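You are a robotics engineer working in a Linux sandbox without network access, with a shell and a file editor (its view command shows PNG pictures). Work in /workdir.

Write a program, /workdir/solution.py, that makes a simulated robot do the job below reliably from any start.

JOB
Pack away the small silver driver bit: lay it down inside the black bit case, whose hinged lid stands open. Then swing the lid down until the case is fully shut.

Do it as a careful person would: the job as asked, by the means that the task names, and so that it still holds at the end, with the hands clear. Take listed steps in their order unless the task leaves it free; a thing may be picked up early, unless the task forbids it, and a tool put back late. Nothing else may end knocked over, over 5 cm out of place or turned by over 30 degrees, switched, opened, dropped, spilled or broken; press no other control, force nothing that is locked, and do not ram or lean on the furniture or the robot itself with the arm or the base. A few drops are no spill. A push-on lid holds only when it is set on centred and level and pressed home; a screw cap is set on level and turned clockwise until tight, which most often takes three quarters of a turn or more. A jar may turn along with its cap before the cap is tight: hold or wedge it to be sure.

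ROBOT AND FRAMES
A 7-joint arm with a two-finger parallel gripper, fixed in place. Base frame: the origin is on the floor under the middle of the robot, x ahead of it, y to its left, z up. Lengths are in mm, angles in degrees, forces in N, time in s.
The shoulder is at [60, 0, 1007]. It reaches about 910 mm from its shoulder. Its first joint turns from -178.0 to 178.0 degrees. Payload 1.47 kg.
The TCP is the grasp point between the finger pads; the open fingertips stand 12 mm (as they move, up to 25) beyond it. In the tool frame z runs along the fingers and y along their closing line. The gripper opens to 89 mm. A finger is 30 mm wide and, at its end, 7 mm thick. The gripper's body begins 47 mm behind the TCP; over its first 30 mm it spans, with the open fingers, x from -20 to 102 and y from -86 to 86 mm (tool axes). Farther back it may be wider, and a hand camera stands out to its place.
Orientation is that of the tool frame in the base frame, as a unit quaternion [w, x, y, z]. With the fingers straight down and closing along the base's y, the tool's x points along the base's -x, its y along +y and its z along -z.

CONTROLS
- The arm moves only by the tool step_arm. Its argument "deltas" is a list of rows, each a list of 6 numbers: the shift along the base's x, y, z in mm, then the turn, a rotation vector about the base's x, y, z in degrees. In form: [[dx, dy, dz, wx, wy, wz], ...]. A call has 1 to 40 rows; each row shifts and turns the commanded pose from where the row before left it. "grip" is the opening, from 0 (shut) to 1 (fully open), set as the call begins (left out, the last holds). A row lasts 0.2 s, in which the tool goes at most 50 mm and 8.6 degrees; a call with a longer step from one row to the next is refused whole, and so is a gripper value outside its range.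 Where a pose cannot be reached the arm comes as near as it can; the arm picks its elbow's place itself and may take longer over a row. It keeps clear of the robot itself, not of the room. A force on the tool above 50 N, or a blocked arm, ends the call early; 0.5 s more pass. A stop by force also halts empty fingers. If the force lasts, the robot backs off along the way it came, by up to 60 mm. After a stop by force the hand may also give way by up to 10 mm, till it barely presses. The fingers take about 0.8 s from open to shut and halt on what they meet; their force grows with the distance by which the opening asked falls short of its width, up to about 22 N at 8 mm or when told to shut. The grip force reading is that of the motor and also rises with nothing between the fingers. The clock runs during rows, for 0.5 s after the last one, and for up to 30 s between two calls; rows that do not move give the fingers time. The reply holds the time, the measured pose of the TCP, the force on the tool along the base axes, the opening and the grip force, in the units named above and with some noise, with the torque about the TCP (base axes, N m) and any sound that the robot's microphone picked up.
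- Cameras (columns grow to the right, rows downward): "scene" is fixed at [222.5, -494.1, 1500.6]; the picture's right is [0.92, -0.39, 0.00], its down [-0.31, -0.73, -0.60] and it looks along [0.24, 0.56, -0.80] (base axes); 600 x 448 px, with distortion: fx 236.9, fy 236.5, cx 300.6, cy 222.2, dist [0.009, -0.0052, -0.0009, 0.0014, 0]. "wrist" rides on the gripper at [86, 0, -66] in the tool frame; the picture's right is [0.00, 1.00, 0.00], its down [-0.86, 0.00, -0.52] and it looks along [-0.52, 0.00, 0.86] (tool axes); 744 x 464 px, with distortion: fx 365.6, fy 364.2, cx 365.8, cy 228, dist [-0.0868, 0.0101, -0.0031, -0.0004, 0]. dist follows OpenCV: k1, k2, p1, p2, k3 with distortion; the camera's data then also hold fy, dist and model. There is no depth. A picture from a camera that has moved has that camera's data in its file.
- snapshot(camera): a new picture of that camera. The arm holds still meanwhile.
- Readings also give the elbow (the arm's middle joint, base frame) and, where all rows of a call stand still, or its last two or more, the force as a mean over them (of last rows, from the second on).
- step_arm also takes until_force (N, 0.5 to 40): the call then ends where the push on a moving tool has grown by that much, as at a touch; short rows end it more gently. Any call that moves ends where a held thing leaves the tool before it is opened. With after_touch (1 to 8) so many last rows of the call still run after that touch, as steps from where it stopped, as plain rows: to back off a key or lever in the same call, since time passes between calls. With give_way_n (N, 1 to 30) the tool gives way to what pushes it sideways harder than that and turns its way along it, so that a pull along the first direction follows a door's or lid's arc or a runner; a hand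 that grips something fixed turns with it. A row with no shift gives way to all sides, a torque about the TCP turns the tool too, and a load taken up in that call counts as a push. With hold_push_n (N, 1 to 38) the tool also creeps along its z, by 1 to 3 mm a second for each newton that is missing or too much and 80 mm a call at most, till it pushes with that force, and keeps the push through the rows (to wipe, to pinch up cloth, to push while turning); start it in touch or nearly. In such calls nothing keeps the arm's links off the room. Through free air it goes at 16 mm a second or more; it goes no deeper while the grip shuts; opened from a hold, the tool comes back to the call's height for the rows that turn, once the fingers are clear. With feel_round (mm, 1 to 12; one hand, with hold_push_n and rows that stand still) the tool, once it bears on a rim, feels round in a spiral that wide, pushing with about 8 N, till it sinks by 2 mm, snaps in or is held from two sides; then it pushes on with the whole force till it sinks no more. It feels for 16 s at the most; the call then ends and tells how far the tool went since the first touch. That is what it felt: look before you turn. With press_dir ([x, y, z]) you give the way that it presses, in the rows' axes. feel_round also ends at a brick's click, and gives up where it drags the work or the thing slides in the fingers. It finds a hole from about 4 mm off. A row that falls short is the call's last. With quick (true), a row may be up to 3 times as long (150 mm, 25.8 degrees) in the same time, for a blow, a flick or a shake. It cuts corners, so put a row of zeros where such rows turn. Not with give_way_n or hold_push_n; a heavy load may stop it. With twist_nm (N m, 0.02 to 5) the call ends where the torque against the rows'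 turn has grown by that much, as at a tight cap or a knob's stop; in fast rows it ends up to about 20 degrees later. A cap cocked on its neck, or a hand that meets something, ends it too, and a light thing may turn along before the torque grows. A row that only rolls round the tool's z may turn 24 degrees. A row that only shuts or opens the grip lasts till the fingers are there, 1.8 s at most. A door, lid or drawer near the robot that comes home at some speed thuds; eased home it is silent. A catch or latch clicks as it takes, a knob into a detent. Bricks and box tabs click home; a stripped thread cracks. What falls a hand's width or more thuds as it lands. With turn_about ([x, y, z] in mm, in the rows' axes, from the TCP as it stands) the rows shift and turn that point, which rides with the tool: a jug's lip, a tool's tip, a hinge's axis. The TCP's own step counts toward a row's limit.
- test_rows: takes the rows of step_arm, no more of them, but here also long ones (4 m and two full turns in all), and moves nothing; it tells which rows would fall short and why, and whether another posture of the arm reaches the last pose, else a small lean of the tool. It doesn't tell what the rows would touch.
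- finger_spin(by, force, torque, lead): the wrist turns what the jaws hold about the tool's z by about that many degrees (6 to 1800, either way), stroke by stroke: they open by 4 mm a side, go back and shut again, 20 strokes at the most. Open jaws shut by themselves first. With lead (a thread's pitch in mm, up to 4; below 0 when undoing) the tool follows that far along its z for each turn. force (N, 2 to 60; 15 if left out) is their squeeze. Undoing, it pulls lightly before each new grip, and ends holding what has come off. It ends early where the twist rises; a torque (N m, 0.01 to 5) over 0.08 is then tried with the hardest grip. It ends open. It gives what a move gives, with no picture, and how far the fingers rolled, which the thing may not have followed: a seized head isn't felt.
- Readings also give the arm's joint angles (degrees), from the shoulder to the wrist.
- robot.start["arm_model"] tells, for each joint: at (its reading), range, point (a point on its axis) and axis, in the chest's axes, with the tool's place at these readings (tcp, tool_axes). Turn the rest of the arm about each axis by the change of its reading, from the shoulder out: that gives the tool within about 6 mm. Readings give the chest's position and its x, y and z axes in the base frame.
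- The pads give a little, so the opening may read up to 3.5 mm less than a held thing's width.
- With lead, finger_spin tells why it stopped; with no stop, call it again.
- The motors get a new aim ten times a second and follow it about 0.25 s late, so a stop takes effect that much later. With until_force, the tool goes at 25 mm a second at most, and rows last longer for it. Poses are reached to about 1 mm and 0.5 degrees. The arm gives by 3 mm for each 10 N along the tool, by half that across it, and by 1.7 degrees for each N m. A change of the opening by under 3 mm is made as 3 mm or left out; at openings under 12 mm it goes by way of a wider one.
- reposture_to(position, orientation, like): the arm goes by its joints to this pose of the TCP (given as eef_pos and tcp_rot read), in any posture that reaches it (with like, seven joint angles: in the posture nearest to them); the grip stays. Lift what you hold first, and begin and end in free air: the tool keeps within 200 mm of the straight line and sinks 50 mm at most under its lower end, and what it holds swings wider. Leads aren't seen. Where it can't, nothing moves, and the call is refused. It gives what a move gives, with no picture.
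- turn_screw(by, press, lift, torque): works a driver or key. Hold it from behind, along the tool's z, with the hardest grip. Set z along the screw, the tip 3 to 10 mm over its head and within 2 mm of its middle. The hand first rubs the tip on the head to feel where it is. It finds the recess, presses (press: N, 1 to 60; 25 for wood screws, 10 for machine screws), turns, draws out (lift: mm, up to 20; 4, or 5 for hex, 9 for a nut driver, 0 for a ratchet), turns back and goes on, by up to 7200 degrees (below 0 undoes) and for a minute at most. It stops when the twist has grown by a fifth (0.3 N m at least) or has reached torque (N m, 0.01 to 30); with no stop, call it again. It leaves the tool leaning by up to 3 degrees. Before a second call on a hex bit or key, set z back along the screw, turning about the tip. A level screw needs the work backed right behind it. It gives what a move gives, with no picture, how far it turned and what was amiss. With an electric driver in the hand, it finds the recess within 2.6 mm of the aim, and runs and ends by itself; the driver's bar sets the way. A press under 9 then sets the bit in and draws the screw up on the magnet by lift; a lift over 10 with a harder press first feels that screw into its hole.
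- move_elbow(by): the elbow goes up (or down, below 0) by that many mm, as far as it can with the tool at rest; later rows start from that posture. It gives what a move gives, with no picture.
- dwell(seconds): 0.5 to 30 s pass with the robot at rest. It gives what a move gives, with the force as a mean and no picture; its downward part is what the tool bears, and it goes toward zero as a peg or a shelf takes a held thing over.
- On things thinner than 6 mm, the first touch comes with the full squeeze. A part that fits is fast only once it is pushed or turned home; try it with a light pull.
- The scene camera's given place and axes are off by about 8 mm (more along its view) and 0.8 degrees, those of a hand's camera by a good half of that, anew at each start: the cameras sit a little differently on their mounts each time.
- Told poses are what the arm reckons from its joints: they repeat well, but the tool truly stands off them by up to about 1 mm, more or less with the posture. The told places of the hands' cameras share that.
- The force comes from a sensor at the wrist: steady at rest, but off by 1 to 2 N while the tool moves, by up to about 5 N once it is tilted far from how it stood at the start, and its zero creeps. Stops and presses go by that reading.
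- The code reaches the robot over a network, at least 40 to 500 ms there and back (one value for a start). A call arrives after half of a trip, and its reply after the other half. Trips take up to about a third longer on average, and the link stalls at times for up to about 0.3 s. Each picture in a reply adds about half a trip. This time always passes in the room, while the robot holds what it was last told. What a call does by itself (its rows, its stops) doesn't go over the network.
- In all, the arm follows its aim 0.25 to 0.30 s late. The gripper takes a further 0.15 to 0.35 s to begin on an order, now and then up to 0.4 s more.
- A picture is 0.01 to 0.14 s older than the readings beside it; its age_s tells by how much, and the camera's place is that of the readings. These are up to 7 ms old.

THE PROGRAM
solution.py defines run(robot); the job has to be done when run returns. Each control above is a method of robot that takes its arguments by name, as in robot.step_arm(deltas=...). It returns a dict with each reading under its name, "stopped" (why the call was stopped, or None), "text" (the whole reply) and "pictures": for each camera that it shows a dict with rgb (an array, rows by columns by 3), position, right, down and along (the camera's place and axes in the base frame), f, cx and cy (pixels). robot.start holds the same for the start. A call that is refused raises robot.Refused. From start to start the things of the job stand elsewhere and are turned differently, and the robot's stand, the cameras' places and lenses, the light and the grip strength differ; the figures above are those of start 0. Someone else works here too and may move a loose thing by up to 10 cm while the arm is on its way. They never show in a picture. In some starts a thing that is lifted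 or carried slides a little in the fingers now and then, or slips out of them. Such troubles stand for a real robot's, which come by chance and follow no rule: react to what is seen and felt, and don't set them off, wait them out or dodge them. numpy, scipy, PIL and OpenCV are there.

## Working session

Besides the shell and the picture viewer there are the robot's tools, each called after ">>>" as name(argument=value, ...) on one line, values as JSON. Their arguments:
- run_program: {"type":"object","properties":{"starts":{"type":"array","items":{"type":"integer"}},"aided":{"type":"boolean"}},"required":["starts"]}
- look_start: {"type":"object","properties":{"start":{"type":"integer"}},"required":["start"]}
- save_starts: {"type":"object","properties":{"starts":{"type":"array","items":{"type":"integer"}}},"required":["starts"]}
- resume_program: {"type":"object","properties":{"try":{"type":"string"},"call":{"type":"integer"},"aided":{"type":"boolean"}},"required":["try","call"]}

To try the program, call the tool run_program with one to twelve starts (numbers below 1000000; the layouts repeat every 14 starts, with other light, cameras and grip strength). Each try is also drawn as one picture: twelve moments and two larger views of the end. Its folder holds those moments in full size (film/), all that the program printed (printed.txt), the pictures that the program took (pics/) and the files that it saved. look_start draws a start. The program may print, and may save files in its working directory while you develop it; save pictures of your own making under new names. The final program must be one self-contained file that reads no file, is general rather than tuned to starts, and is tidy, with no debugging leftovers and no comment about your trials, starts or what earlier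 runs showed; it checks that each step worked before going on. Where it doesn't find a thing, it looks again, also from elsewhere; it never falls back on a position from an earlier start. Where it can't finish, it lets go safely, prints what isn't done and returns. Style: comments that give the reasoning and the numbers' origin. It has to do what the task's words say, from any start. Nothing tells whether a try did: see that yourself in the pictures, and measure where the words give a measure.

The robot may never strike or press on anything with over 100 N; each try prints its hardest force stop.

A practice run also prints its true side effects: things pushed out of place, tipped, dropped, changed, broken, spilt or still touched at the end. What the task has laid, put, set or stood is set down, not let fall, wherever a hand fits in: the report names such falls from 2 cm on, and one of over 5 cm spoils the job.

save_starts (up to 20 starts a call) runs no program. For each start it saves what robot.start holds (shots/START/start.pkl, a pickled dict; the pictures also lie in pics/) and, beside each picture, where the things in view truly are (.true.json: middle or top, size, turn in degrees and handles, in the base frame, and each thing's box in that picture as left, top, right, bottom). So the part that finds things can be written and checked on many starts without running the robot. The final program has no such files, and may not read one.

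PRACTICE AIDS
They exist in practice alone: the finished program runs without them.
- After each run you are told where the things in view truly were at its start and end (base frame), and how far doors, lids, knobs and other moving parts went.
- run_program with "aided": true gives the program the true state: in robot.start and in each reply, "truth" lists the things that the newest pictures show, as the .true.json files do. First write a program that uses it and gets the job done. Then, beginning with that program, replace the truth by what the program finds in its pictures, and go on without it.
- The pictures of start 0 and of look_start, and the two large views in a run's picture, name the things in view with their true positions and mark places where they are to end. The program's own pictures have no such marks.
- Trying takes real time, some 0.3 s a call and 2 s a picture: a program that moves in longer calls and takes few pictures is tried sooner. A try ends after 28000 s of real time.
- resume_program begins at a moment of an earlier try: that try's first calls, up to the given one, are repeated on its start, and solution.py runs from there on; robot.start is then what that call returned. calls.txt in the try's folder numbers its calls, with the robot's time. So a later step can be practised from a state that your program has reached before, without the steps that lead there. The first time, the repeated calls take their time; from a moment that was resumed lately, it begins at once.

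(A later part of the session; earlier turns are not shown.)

View /tmp/m0.png

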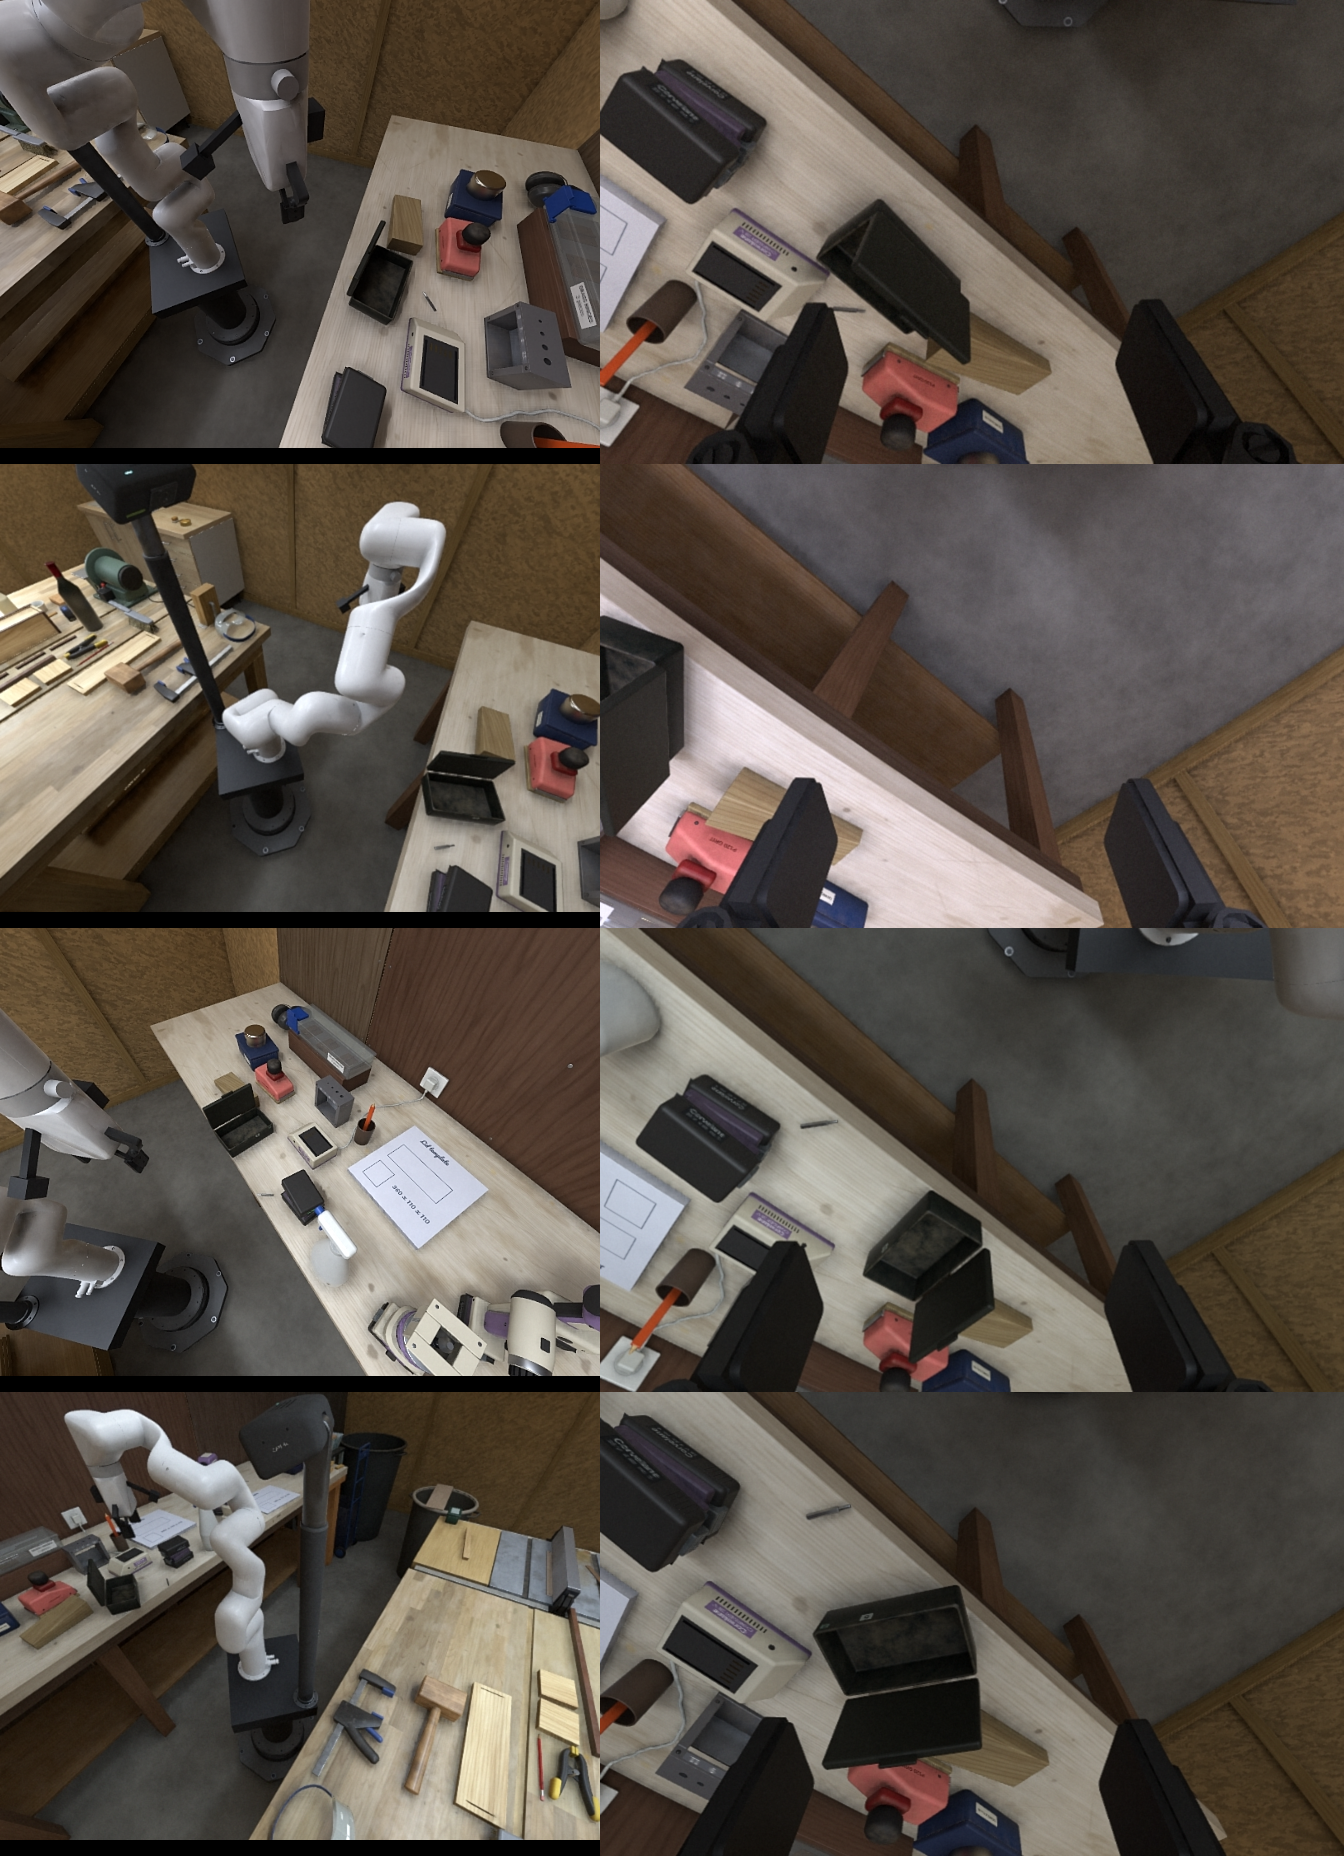

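View /tmp/m1.png

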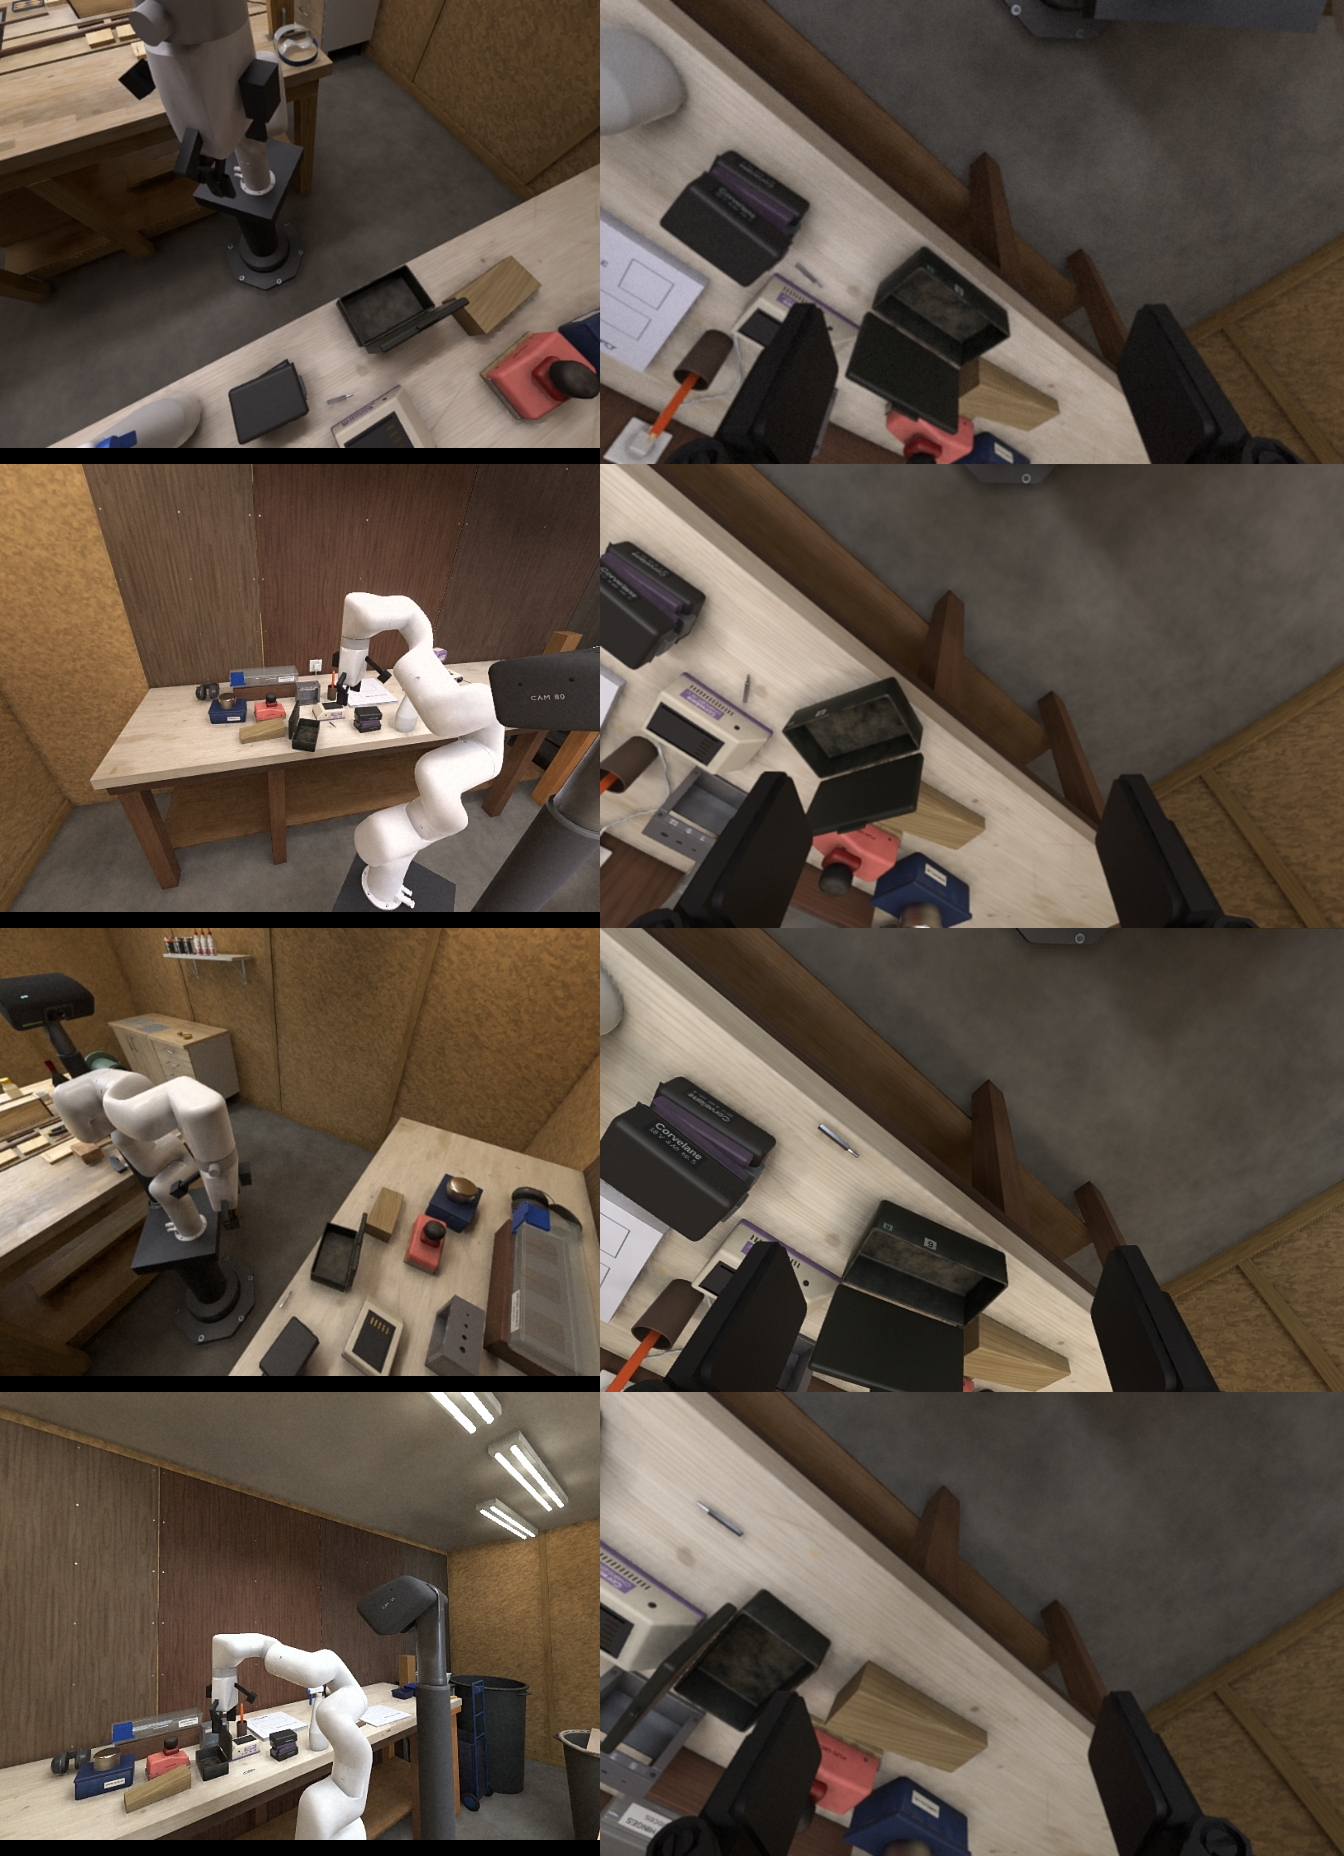

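View /tmp/m2.png

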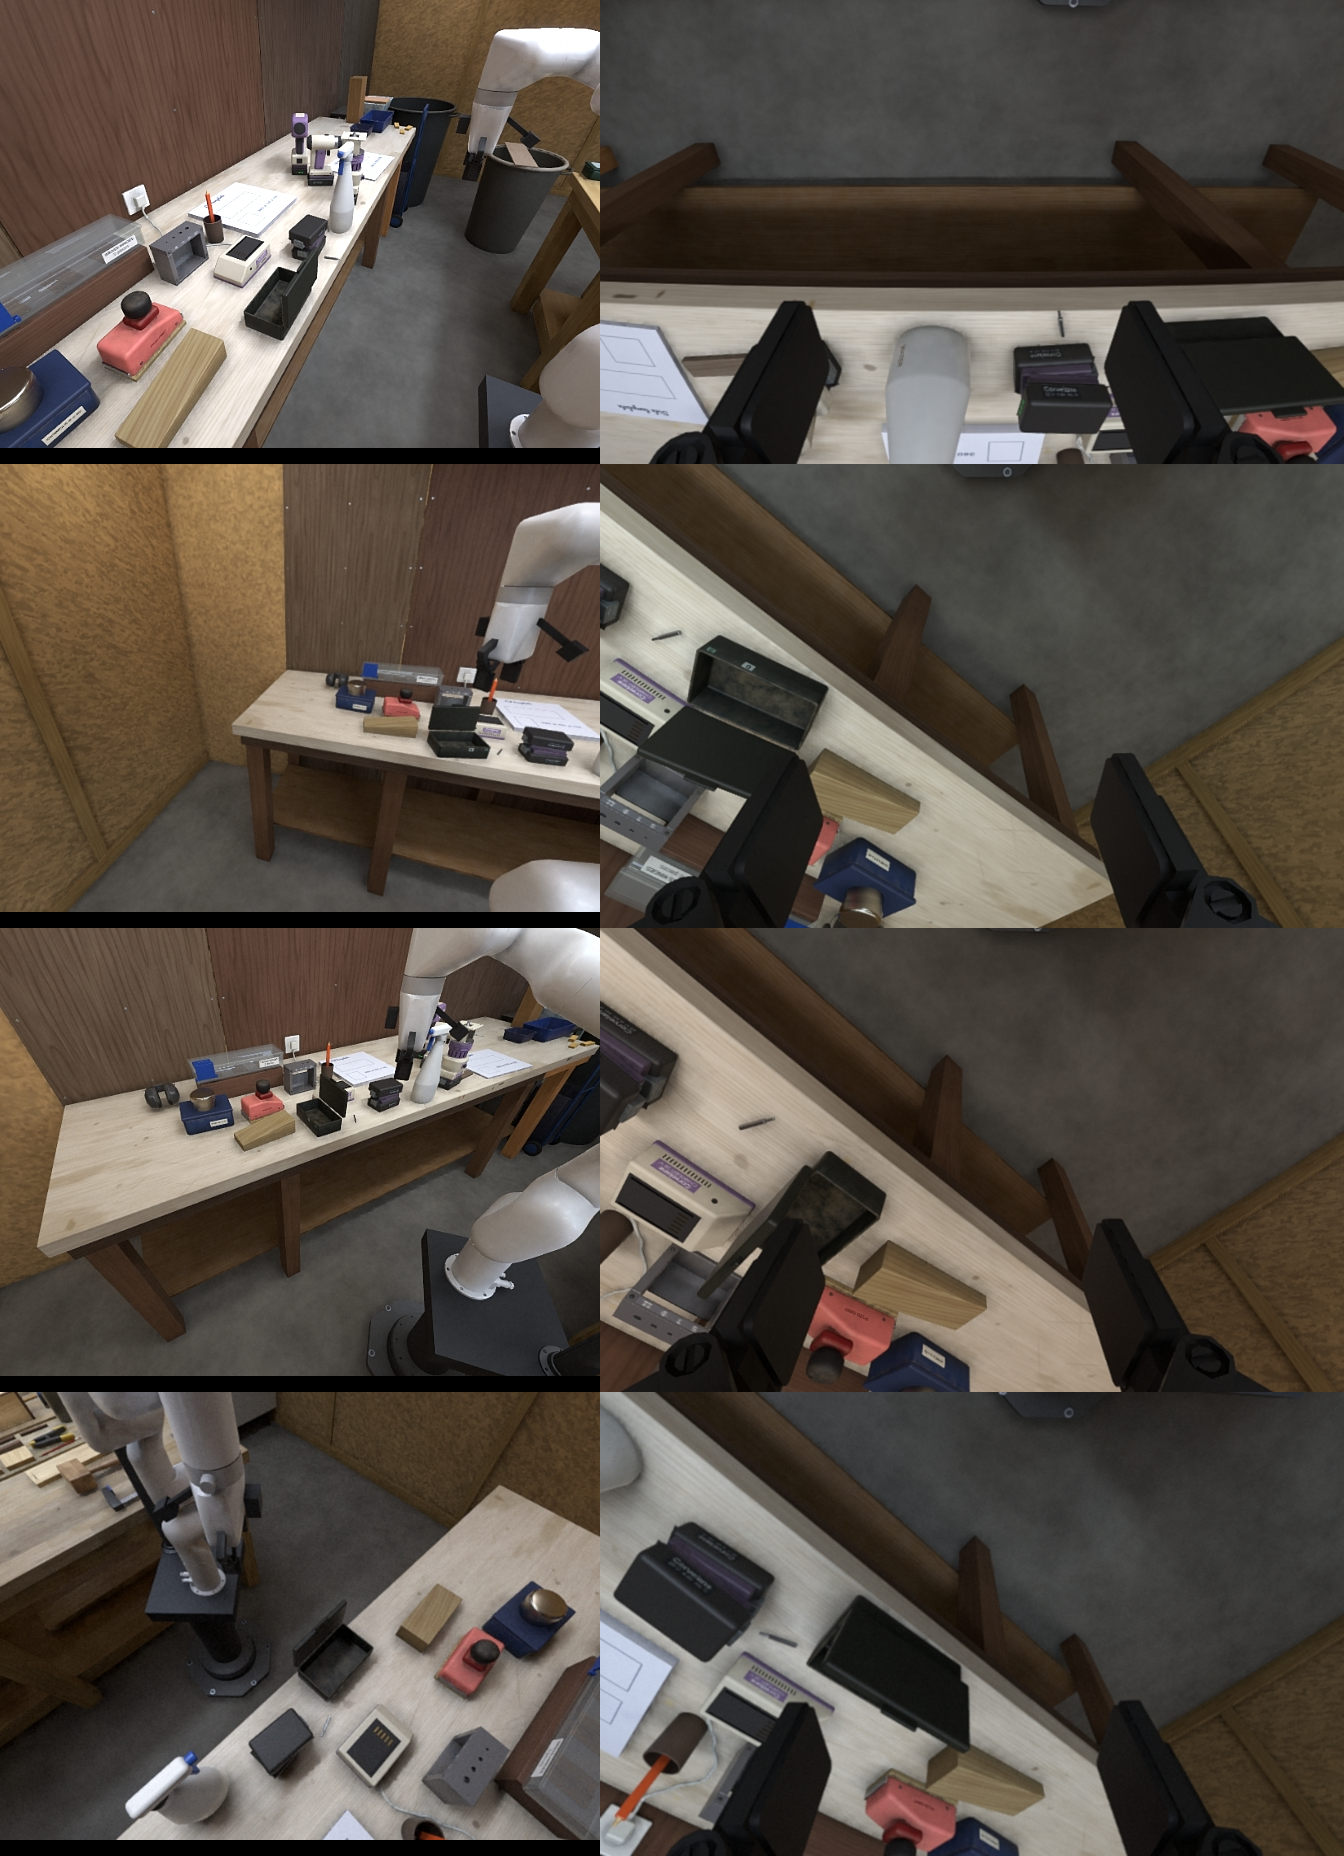

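View /tmp/m3.png

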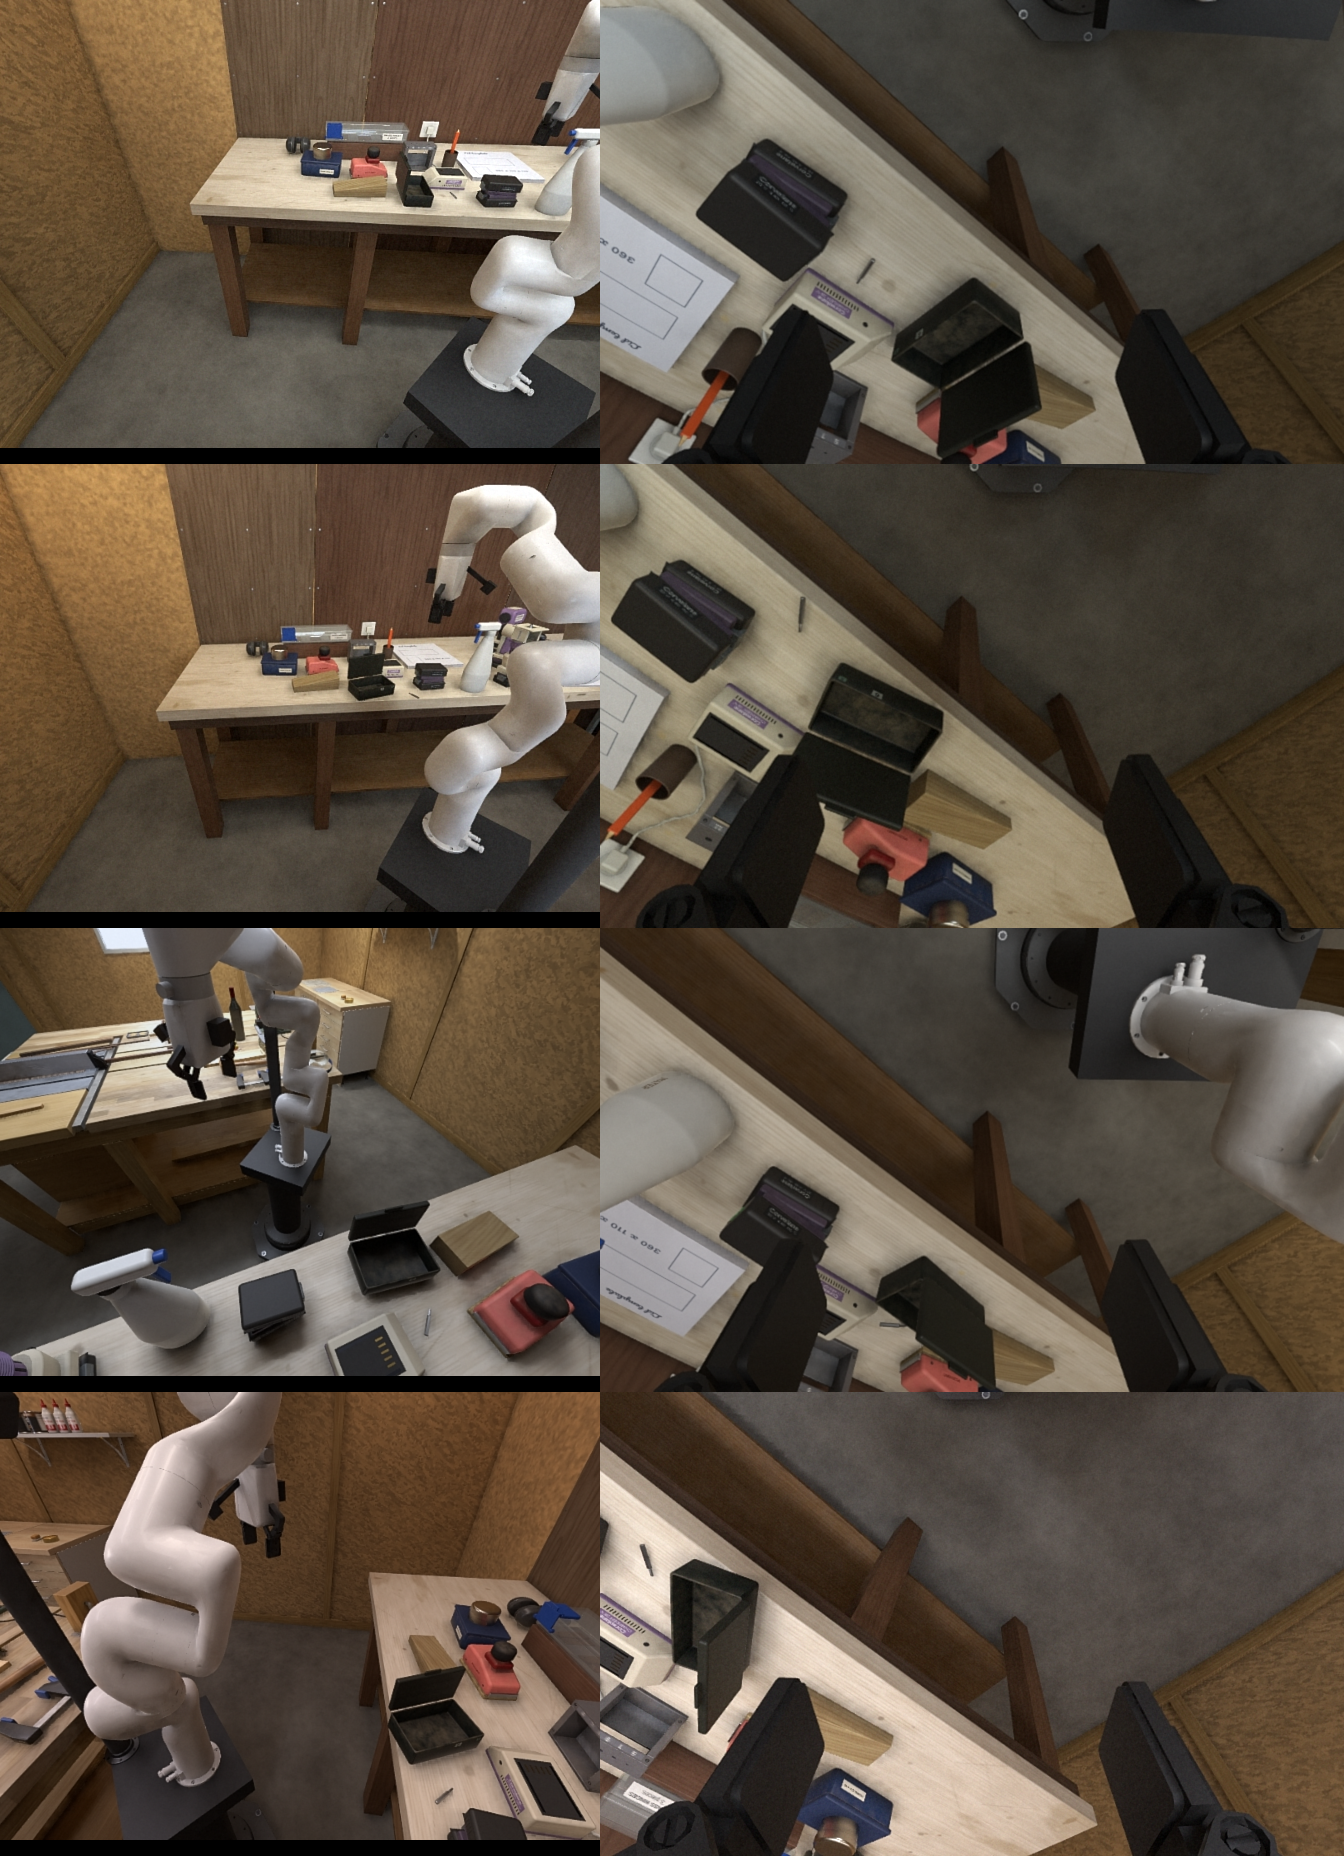

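```bash
cd /workdir; mkdir -p dev; cat > dev/base.py <<'EOF'
import numpy as np, time, pickle, os
from scipy.spatial.transform import Rotation as Rot
def rot_of(r):
    w,x,y,z=r['tcp_rot']; return Rot.from_quat([x,y,z,w]).as_matrix()
def down(yaw,tilt=0):
    # tool x points along azimuth yaw; tilt about tool y
    c,s=np.cos(np.radians(yaw)),np.sin(np.radians(yaw))
    R=np.array([[c,s,0],[s,-c,0],[0,0,-1.]])
    return R@Rot.from_euler('y',tilt,degrees=True).as_matrix()
class A:
    def __init__(s,robot): s.r=robot; s.last=robot.start; s.shots=[]; s.truth={}; s.upd(robot.start)
    def upd(s,r):
        s.last=r
        for t in r.get('truth') or []:
            s.truth[t['name']+('_in' if 'top' in t else '')]=t
        return r
    @property
    def p(s): return np.array(s.last['eef_pos'],float)
    @property
    def R(s): return rot_of(s.last)
    def go(s,p,R=None,step=40,turn=8,**k):
        R=s.R if R is None else R
        d=np.array(p)-s.p; w=np.degrees(Rot.from_matrix(R@s.R.T).as_rotvec())
        n=max(1,int(np.ceil(max(np.linalg.norm(d)/step,np.linalg.norm(w)/turn))))
        row=[float(v) for v in np.r_[d,w]/n]
        while n>0:
            m=min(n,40); n-=m
            r=s.upd(s.r.step_arm(deltas=[row]*m,**k))
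            if r['stopped']: print('stopped',r['stopped']); break
        return r
    def snap(s,cam='wrist'):
        r=s.upd(s.r.snapshot(camera=cam))
        s.shots.append(dict(cam=cam,pic=r['pictures'][cam],p=s.p,R=s.R,w=r['grip_width'],truth=dict(s.truth),q=r['joint angles']))
        return r
    def save(s): pickle.dump(s.shots,open('shots.pkl','wb'))
EOF
cat dev/base.py > solution.py; cat >> solution.py <<'EOF'
def run(robot):
    a=A(robot)
    print(os.getcwd(), os.listdir('.'), os.path.exists('/workdir/dev'), os.cpu_count())
    print(robot.start['truth'])
    c=np.array(a.truth['bit case_in']['top']); b=np.array(a.truth['driver bit']['centre'])
    t=time.time()
    r=a.go(a.p+[0,0,10]); print(r['text'],list(r['pictures']),r.keys(),time.time()-t)
    t=time.time();r=a.snap(); print(r['text'],list(r['pictures']),time.time()-t)
    a.snap('scene')
    m=(b+c)/2; az=np.degrees(np.arctan2(m[1],m[0]-60))
    for tilt,dz in((31,330),):
        R=down(az+180,tilt)
        cam=m+[0,0,dz]
        r=a.go(cam-R@[86,0,-66],R); print(r['text'])
        a.snap(); a.snap('scene')
    for g in (0.6,0.3,0.1,0):
        r=a.go(a.p,grip=g); r=a.go(a.p); print(r['text']); a.snap(); a.snap('scene')
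    a.save()
EOF
```

```text
(no output)
```

>>> run_program(starts=[4], aided=true)

```text
start 4: the program crashed; ended at 1 s after 2 calls; force stops 0; side effects: none; picture: runs/002_start4/film.png
truly, at the start (base frame, mm): driver bit middle [481.0, -526.0, 918.0], turned 34.0 degrees; bit case top [521.0, -337.0, 919.0], turned -135.0 degrees; bit case lid middle [561.0, -378.0, 1016.0], turned to 90.1 degrees (shut 0.0, open 105.0); spray trigger middle [238.0, -625.0, 1155.0], turned to -0.0 degrees (shut 0.0, open 20.0); pack five release button middle [402.0, -527.0, 982.0], slid to -0.0 (shut 0.0, open 4.0); battery pack middle [361.0, -561.0, 990.0], turned -140.0 degrees; pack four release button middle [392.0, -522.0, 948.0], slid to -0.0 (shut 0.0, open 4.0); battery pack middle [357.0, -562.0, 940.0], turned -131.0 degrees; bit case middle [521.0, -337.0, 940.0], turned -135.0 degrees; spray bottle middle [211.0, -652.0, 1062.0], turned -135.0 degrees
truly, at the end (base frame, mm): driver bit middle [481.0, -526.0, 918.0], turned 34.0 degrees; bit case top [521.0, -337.0, 919.0], turned -135.0 degrees; bit case lid middle [561.0, -378.0, 1016.0], turned to 90.1 degrees (shut 0.0, open 105.0); spray trigger middle [238.0, -625.0, 1155.0], turned to -0.0 degrees (shut 0.0, open 20.0); pack five release button middle [402.0, -527.0, 982.0], slid to -0.0 (shut 0.0, open 4.0); battery pack middle [361.0, -561.0, 990.0], turned -140.0 degrees; pack four release button middle [392.0, -522.0, 948.0], slid to -0.0 (shut 0.0, open 4.0); battery pack middle [357.0, -562.0, 940.0], turned -131.0 degrees; spray bottle middle [211.0, -652.0, 1062.0], turned -135.0 degrees; bit case middle [521.0, -337.0, 940.0], turned -135.0 degrees
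truly, parts that move: bit case lid turns from 0 (shut) to 105 (open) degrees: 90.1 at the start, 90.1 to 90.1 on the way, 90.1 at the end; spray trigger turns from 0 (shut) to 20 (open) degrees: -0 at the start, -0 to -0 on the way, -0 at the end; pack five release button slides from 0 (shut) to 4 (open) mm: -0 at the start, -0 to -0 on the way, -0 at the end; pack four release button slides from 0 (shut) to 4 (open) mm: -0 at the start, -0 to -0 on the way, -0 at the end
2.0], 'now': -0.0, 'shut_open': [0.0, 20.0]}, {'name': 'pack five release button', 'centre': [402.0, -527.0, 982.0], 'handles': [[408.0, -522.0, 982.0]], 'moves': 'slides', 'axis': [-0.77, -0.64, 0.0], 'now': -0.0, 'shut_open': [0.0, 4.0]}, {'name': 'battery pack', 'centre': [361.0, -561.0, 990.0], 'size': [112.0, 74.0, 50.0], 'yaw': -140.0, 'tilt': 0, 'foot_top_z': [965.0, 1015.0]}, {'name': 'pack four release button', 'centre': [392.0, -522.0, 948.0], 'handles': [[397.0, -516.0, 948.0]], 'moves': 'slides', 'axis': [-0.66, -0.75, 0.0], 'now': -0.0, 'shut_open': [0.0, 4.0]}, {'name': 'battery pack', 'centre': [357.0, -562.0, 940.0], 'size': [112.0, 74.0, 50.0], 'yaw': -131.0, 'tilt': 180, 'foot_top_z': [915.0, 965.0]}, {'name': 'bit case', 'centre': [521.0, -337.0, 940.0], 'size': [170.0, 100.0, 50.0], 'yaw': -135.0, 'tilt': 0, 'foot_top_z': [915.0, 965.0]}, {'name': 'spray bottle', 'centre': [211.0, -652.0, 1062.0], 'size': [124.0, 78.0, 295.0], 'yaw': -135.0, 'tilt': 0, 'foot_top_z': [915.0, 1210.0]}]
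clock: 0.9
eef_pos: [245.8, -304.3, 1259.4]
tcp_rot: [0.0, -0.001, 1.0, 0.001]
contact_force: [0.1, 0.0, 0.0]
wrist_torque: [-0.01, 0.02, 0.0]
grip_width: 89.0
finger_force: 0.1
joint angles: [-57.6, -11.5, -0.8, 79.1, -0.1, 112.4, 121.5]
elbow: [55.8, 5.0, 1304.9]
joints allow a turn about the tool's z of: [50.0, -300.0]
chest position: [-0.0, -0.1, 1007.0]
chest axes: [[1.0, 0.0, 0.0], [0.0, 1.0, 0.0], [0.0, 0.0, 1.0]] [] dict_keys(['stopped', 'text', 'clock', 'eef_pos', 'tcp_rot', 'contact_force', 'wrist_torque', 'grip_width', 'finger_force', 'joint angles', 'elbow', "joints allow a turn about the tool's z of", 'chest position', 'chest axes', 'truth', 'pictures']) 0.9303066730499268
Traceback (most recent call last):
  File "solution.py", line 43, in run
    t=time.time();r=a.snap(); print(r['text'],list(r['pictures']),time.time()-t)
                    ~~~~~~^^
  File "solution.py", line 33, in snap
    s.shots.append(dict(cam=cam,pic=r['pictures'][cam],p=s.p,R=s.R,w=r['grip_width'],truth=dict(s.truth),q=r['joint angles']))
                                                         ^^^
  File "solution.py", line 18, in p
    def p(s): return np.array(s.last['eef_pos'],float)
                              ~~~~~~^^^^^^^^^^^
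KeyError: 'eef_pos'
```

```bash
cd /workdir; python3 - <<'EOF'
import re
for f in ('dev/base.py','solution.py'):
    s=open(f).read()
    s=s.replace("        s.last=r\n","        if 'eef_pos' in r: s.last=r\n").replace("w=r['grip_width'],truth=dict(s.truth),q=r['joint angles']","w=s.last['grip_width'],truth=dict(s.truth),q=s.last['joint angles']").replace("    print(robot.start['truth'])\n","")
    open(f,'w').write(s)
EOF
ls -R runs | head -40; head -c 300 runs/002_start4/printed.txt
```

```text
runs:
002_start4

runs/002_start4:
calls.txt
film
film.png
pics
printed.txt
solution.py

runs/002_start4/film:
00_0s.png
01_0s.png
02_0s.png
03_0s.png
04_0s.png
05_0s.png
06_1s.png
07_1s.png
08_1s.png
09_1s.png
10_1s.png
11_1s.png

runs/002_start4/pics:
000_scene.json
000_scene.png
000_wrist.json
000_wrist.png
002_wrist.json
002_wrist.png
/workdir/runs/002_start4 ['.link', 'solution.py', 'printed.txt', 'pics'] True 2
[{'name': 'driver bit', 'centre': [481.0, -526.0, 918.0], 'size': [50.0, 7.0, 6.0], 'yaw': 34.0, 'tilt': 0, 'foot_top_z': [915.0, 921.0]}, {'name': 'bit case', 'top': [521.0, -337.0, 919.0], 'size': [156.0, 86.0], 'yaw':
```

>>> run_program(starts=[4], aided=true)

```text
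start 4: the program ran to its end; ended at 16 s after 22 calls; force stops 0; side effects: none; picture: runs/003_start4/film.png
truly, at the start (base frame, mm): driver bit middle [481.0, -526.0, 918.0], turned 34.0 degrees; bit case top [521.0, -337.0, 919.0], turned -135.0 degrees; bit case lid middle [561.0, -378.0, 1016.0], turned to 90.1 degrees (shut 0.0, open 105.0); spray trigger middle [238.0, -625.0, 1155.0], turned to -0.0 degrees (shut 0.0, open 20.0); pack five release button middle [402.0, -527.0, 982.0], slid to -0.0 (shut 0.0, open 4.0); battery pack middle [361.0, -561.0, 990.0], turned -140.0 degrees; pack four release button middle [392.0, -522.0, 948.0], slid to -0.0 (shut 0.0, open 4.0); battery pack middle [357.0, -562.0, 940.0], turned -131.0 degrees; bit case middle [521.0, -337.0, 940.0], turned -135.0 degrees; spray bottle middle [211.0, -652.0, 1062.0], turned -135.0 degrees
truly, at the end (base frame, mm): driver bit middle [481.0, -526.0, 918.0], turned 34.0 degrees; bit case top [521.0, -337.0, 919.0], turned -135.0 degrees; bit case lid middle [561.0, -378.0, 1016.0], turned to 90.1 degrees (shut 0.0, open 105.0); pack five release button middle [402.0, -527.0, 982.0], slid to -0.0 (shut 0.0, open 4.0); spray trigger middle [238.0, -625.0, 1155.0], turned to -0.0 degrees (shut 0.0, open 20.0); battery pack middle [361.0, -561.0, 990.0], turned -140.0 degrees; pack four release button middle [392.0, -522.0, 948.0], slid to -0.0 (shut 0.0, open 4.0); bit case middle [521.0, -337.0, 940.0], turned -135.0 degrees; battery pack middle [357.0, -562.0, 940.0], turned -131.0 degrees; spray bottle middle [211.0, -652.0, 1062.0], turned -135.0 degrees; battery charger middle [563.0, -554.0, 944.0], turned -135.0 degrees
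truly, parts that move: bit case lid turns from 0 (shut) to 105 (open) degrees: 90.1 at the start, 90.1 to 90.1 on the way, 90.1 at the end; spray trigger turns from 0 (shut) to 20 (open) degrees: -0 at the start, -0 to -0 on the way, -0 at the end; pack five release button slides from 0 (shut) to 4 (open) mm: -0 at the start, -0 to -0 on the way, -0 at the end; pack four release button slides from 0 (shut) to 4 (open) mm: -0 at the start, -0 to -0 on the way, -0 at the end
ion', 'chest axes', 'truth', 'pictures']) 1.0683672428131104
taken ['wrist'] 0.717768669128418
clock: 3.3
eef_pos: [363.5, -367.5, 1212.4]
tcp_rot: [-0.105, 0.158, 0.981, 0.044]
contact_force: [0.3, -0.8, 0.1]
wrist_torque: [0.12, 0.02, -0.01]
grip_width: 89.0
finger_force: 0.1
joint angles: [-48.9, 33.0, 2.6, 25.5, -6.6, 133.9, 147.7]
elbow: [196.2, -151.9, 1224.1]
out of reach, approached as far as the arm can: row 4 (row 4: the arm is stretched; short by 10.0 mm and 2.0 degrees)
joints allow a turn about the tool's z of: [30.0, -330.0]
chest position: [0.1, -0.1, 1007.0]
chest axes: [[1.0, 0.0, 0.0], [0.0, 1.0, 0.0], [0.0, 0.0, 1.0]]
clock: 6.5
eef_pos: [363.3, -367.5, 1211.7]
tcp_rot: [-0.106, 0.157, 0.981, 0.045]
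contact_force: [-0.1, 0.2, 0.7]
mean force: [0.07, 0.29, 0.56]
wrist_torque: [-0.05, -0.03, 0.01]
grip_width: 52.8
finger_force: 0.1
joint angles: [-48.9, 33.0, 2.6, 25.6, -6.5, 133.9, 147.6]
elbow: [196.2, -151.9, 1224.1]
joints allow a turn about the tool's z of: [30.0, -330.0]
chest position: [-0.0, -0.1, 1007.0]
chest axes: [[1.0, 0.0, 0.0], [0.0, 1.0, 0.0], [0.0, 0.0, 1.0]]
clock: 9.7
eef_pos: [363.3, -367.5, 1211.7]
tcp_rot: [-0.106, 0.157, 0.981, 0.045]
contact_force: [0.1, 0.4, 0.6]
mean force: [0.09, 0.28, 0.56]
wrist_torque: [-0.07, -0.01, 0.02]
grip_width: 26.9
finger_force: 0.2
joint angles: [-48.9, 33.0, 2.6, 25.6, -6.5, 133.9, 147.6]
elbow: [196.2, -151.9, 1224.1]
joints allow a turn about the tool's z of: [30.0, -330.0]
chest position: [-0.0, -0.1, 1007.0]
chest axes: [[1.0, 0.0, 0.0], [0.0, 1.0, 0.0], [0.0, 0.0, 1.0]]
clock: 12.7
eef_pos: [363.3, -367.5, 1211.7]
tcp_rot: [-0.106, 0.157, 0.981, 0.045]
contact_force: [0.2, 0.2, 0.7]
mean force: [0.09, 0.25, 0.58]
wrist_torque: [-0.04, 0.01, 0.01]
grip_width: 8.0
finger_force: 0.0
joint angles: [-48.9, 33.0, 2.6, 25.6, -6.5, 133.9, 147.6]
elbow: [196.2, -151.9, 1224.1]
joints allow a turn about the tool's z of: [30.0, -330.0]
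chest position: [-0.0, -0.1, 1007.0]
chest axes: [[1.0, 0.0, 0.0], [0.0, 1.0, 0.0], [0.0, 0.0, 1.0]]
clock: 15.5
eef_pos: [363.3, -367.5, 1211.7]
tcp_rot: [-0.106, 0.157, 0.981, 0.045]
contact_force: [0.1, 0.3, 0.7]
mean force: [0.08, 0.25, 0.57]
wrist_torque: [-0.07, 0.0, 0.01]
grip_width: 0.0
finger_force: 22.7
joint angles: [-48.9, 33.0, 2.6, 25.6, -6.5, 133.9, 147.6]
elbow: [196.2, -151.9, 1224.1]
joints allow a turn about the tool's z of: [30.0, -330.0]
chest position: [-0.0, -0.1, 1007.0]
chest axes: [[1.0, 0.0, 0.0], [0.0, 1.0, 0.0], [0.0, 0.0, 1.0]]
```

View /workdir/runs/003_start4/film.png

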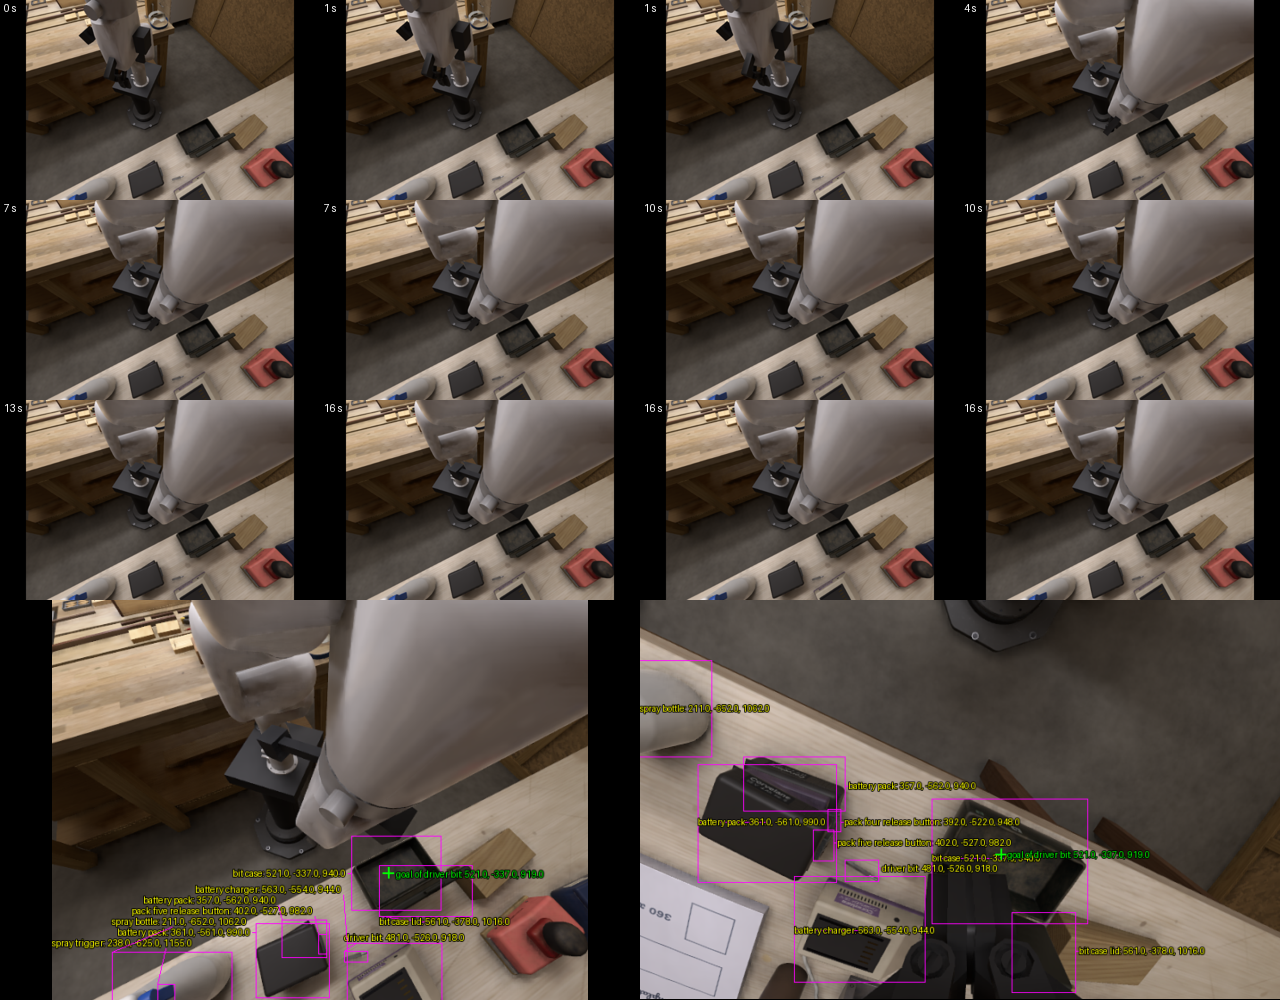

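```bash
cd /workdir; ls runs/003_start4/pics runs/003_start4; cat > dev/mont.py <<'EOF'
import sys,cv2,numpy as np
# mont.py out cols scale files...
out,cols,sc=sys.argv[1],int(sys.argv[2]),float(sys.argv[3])
ims=[cv2.imread(f) for f in sys.argv[4:]]
ims=[cv2.resize(i,None,fx=sc,fy=sc,interpolation=cv2.INTER_AREA if sc<1 else cv2.INTER_CUBIC) for i in ims]
h=max(i.shape[0] for i in ims);w=max(i.shape[1] for i in ims)
rows=-(-len(ims)//cols);W=np.zeros((rows*h,cols*w,3),np.uint8)
for k,i in enumerate(ims):
    y,x=k//cols*h,k%cols*w;W[y:y+i.shape[0],x:x+i.shape[1]]=i
    cv2.putText(W,'/'.join(sys.argv[4+k].split('/')[-3:]),(x+3,y+12),0,0.4,(0,255,255),1)
cv2.imwrite(out,W)
EOF
python3 dev/mont.py /tmp/a.png 2 1 runs/003_start4/pics/0{05,13,21}_wrist.png runs/003_start4/pics/0{06,14,22}_scene.png
```

```text
runs/003_start4:
calls.txt
film
film.png
pics
printed.txt
shots.pkl
solution.py

runs/003_start4/pics:
000_scene.json
000_scene.png
000_wrist.json
000_wrist.png
002_wrist.json
002_wrist.png
003_scene.json
003_scene.png
005_wrist.json
005_wrist.png
006_scene.json
006_scene.png
009_wrist.json
009_wrist.png
010_scene.json
010_scene.png
013_wrist.json
013_wrist.png
014_scene.json
014_scene.png
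017_wrist.json
017_wrist.png
018_scene.json
018_scene.png
021_wrist.json
021_wrist.png
022_scene.json
022_scene.png
```

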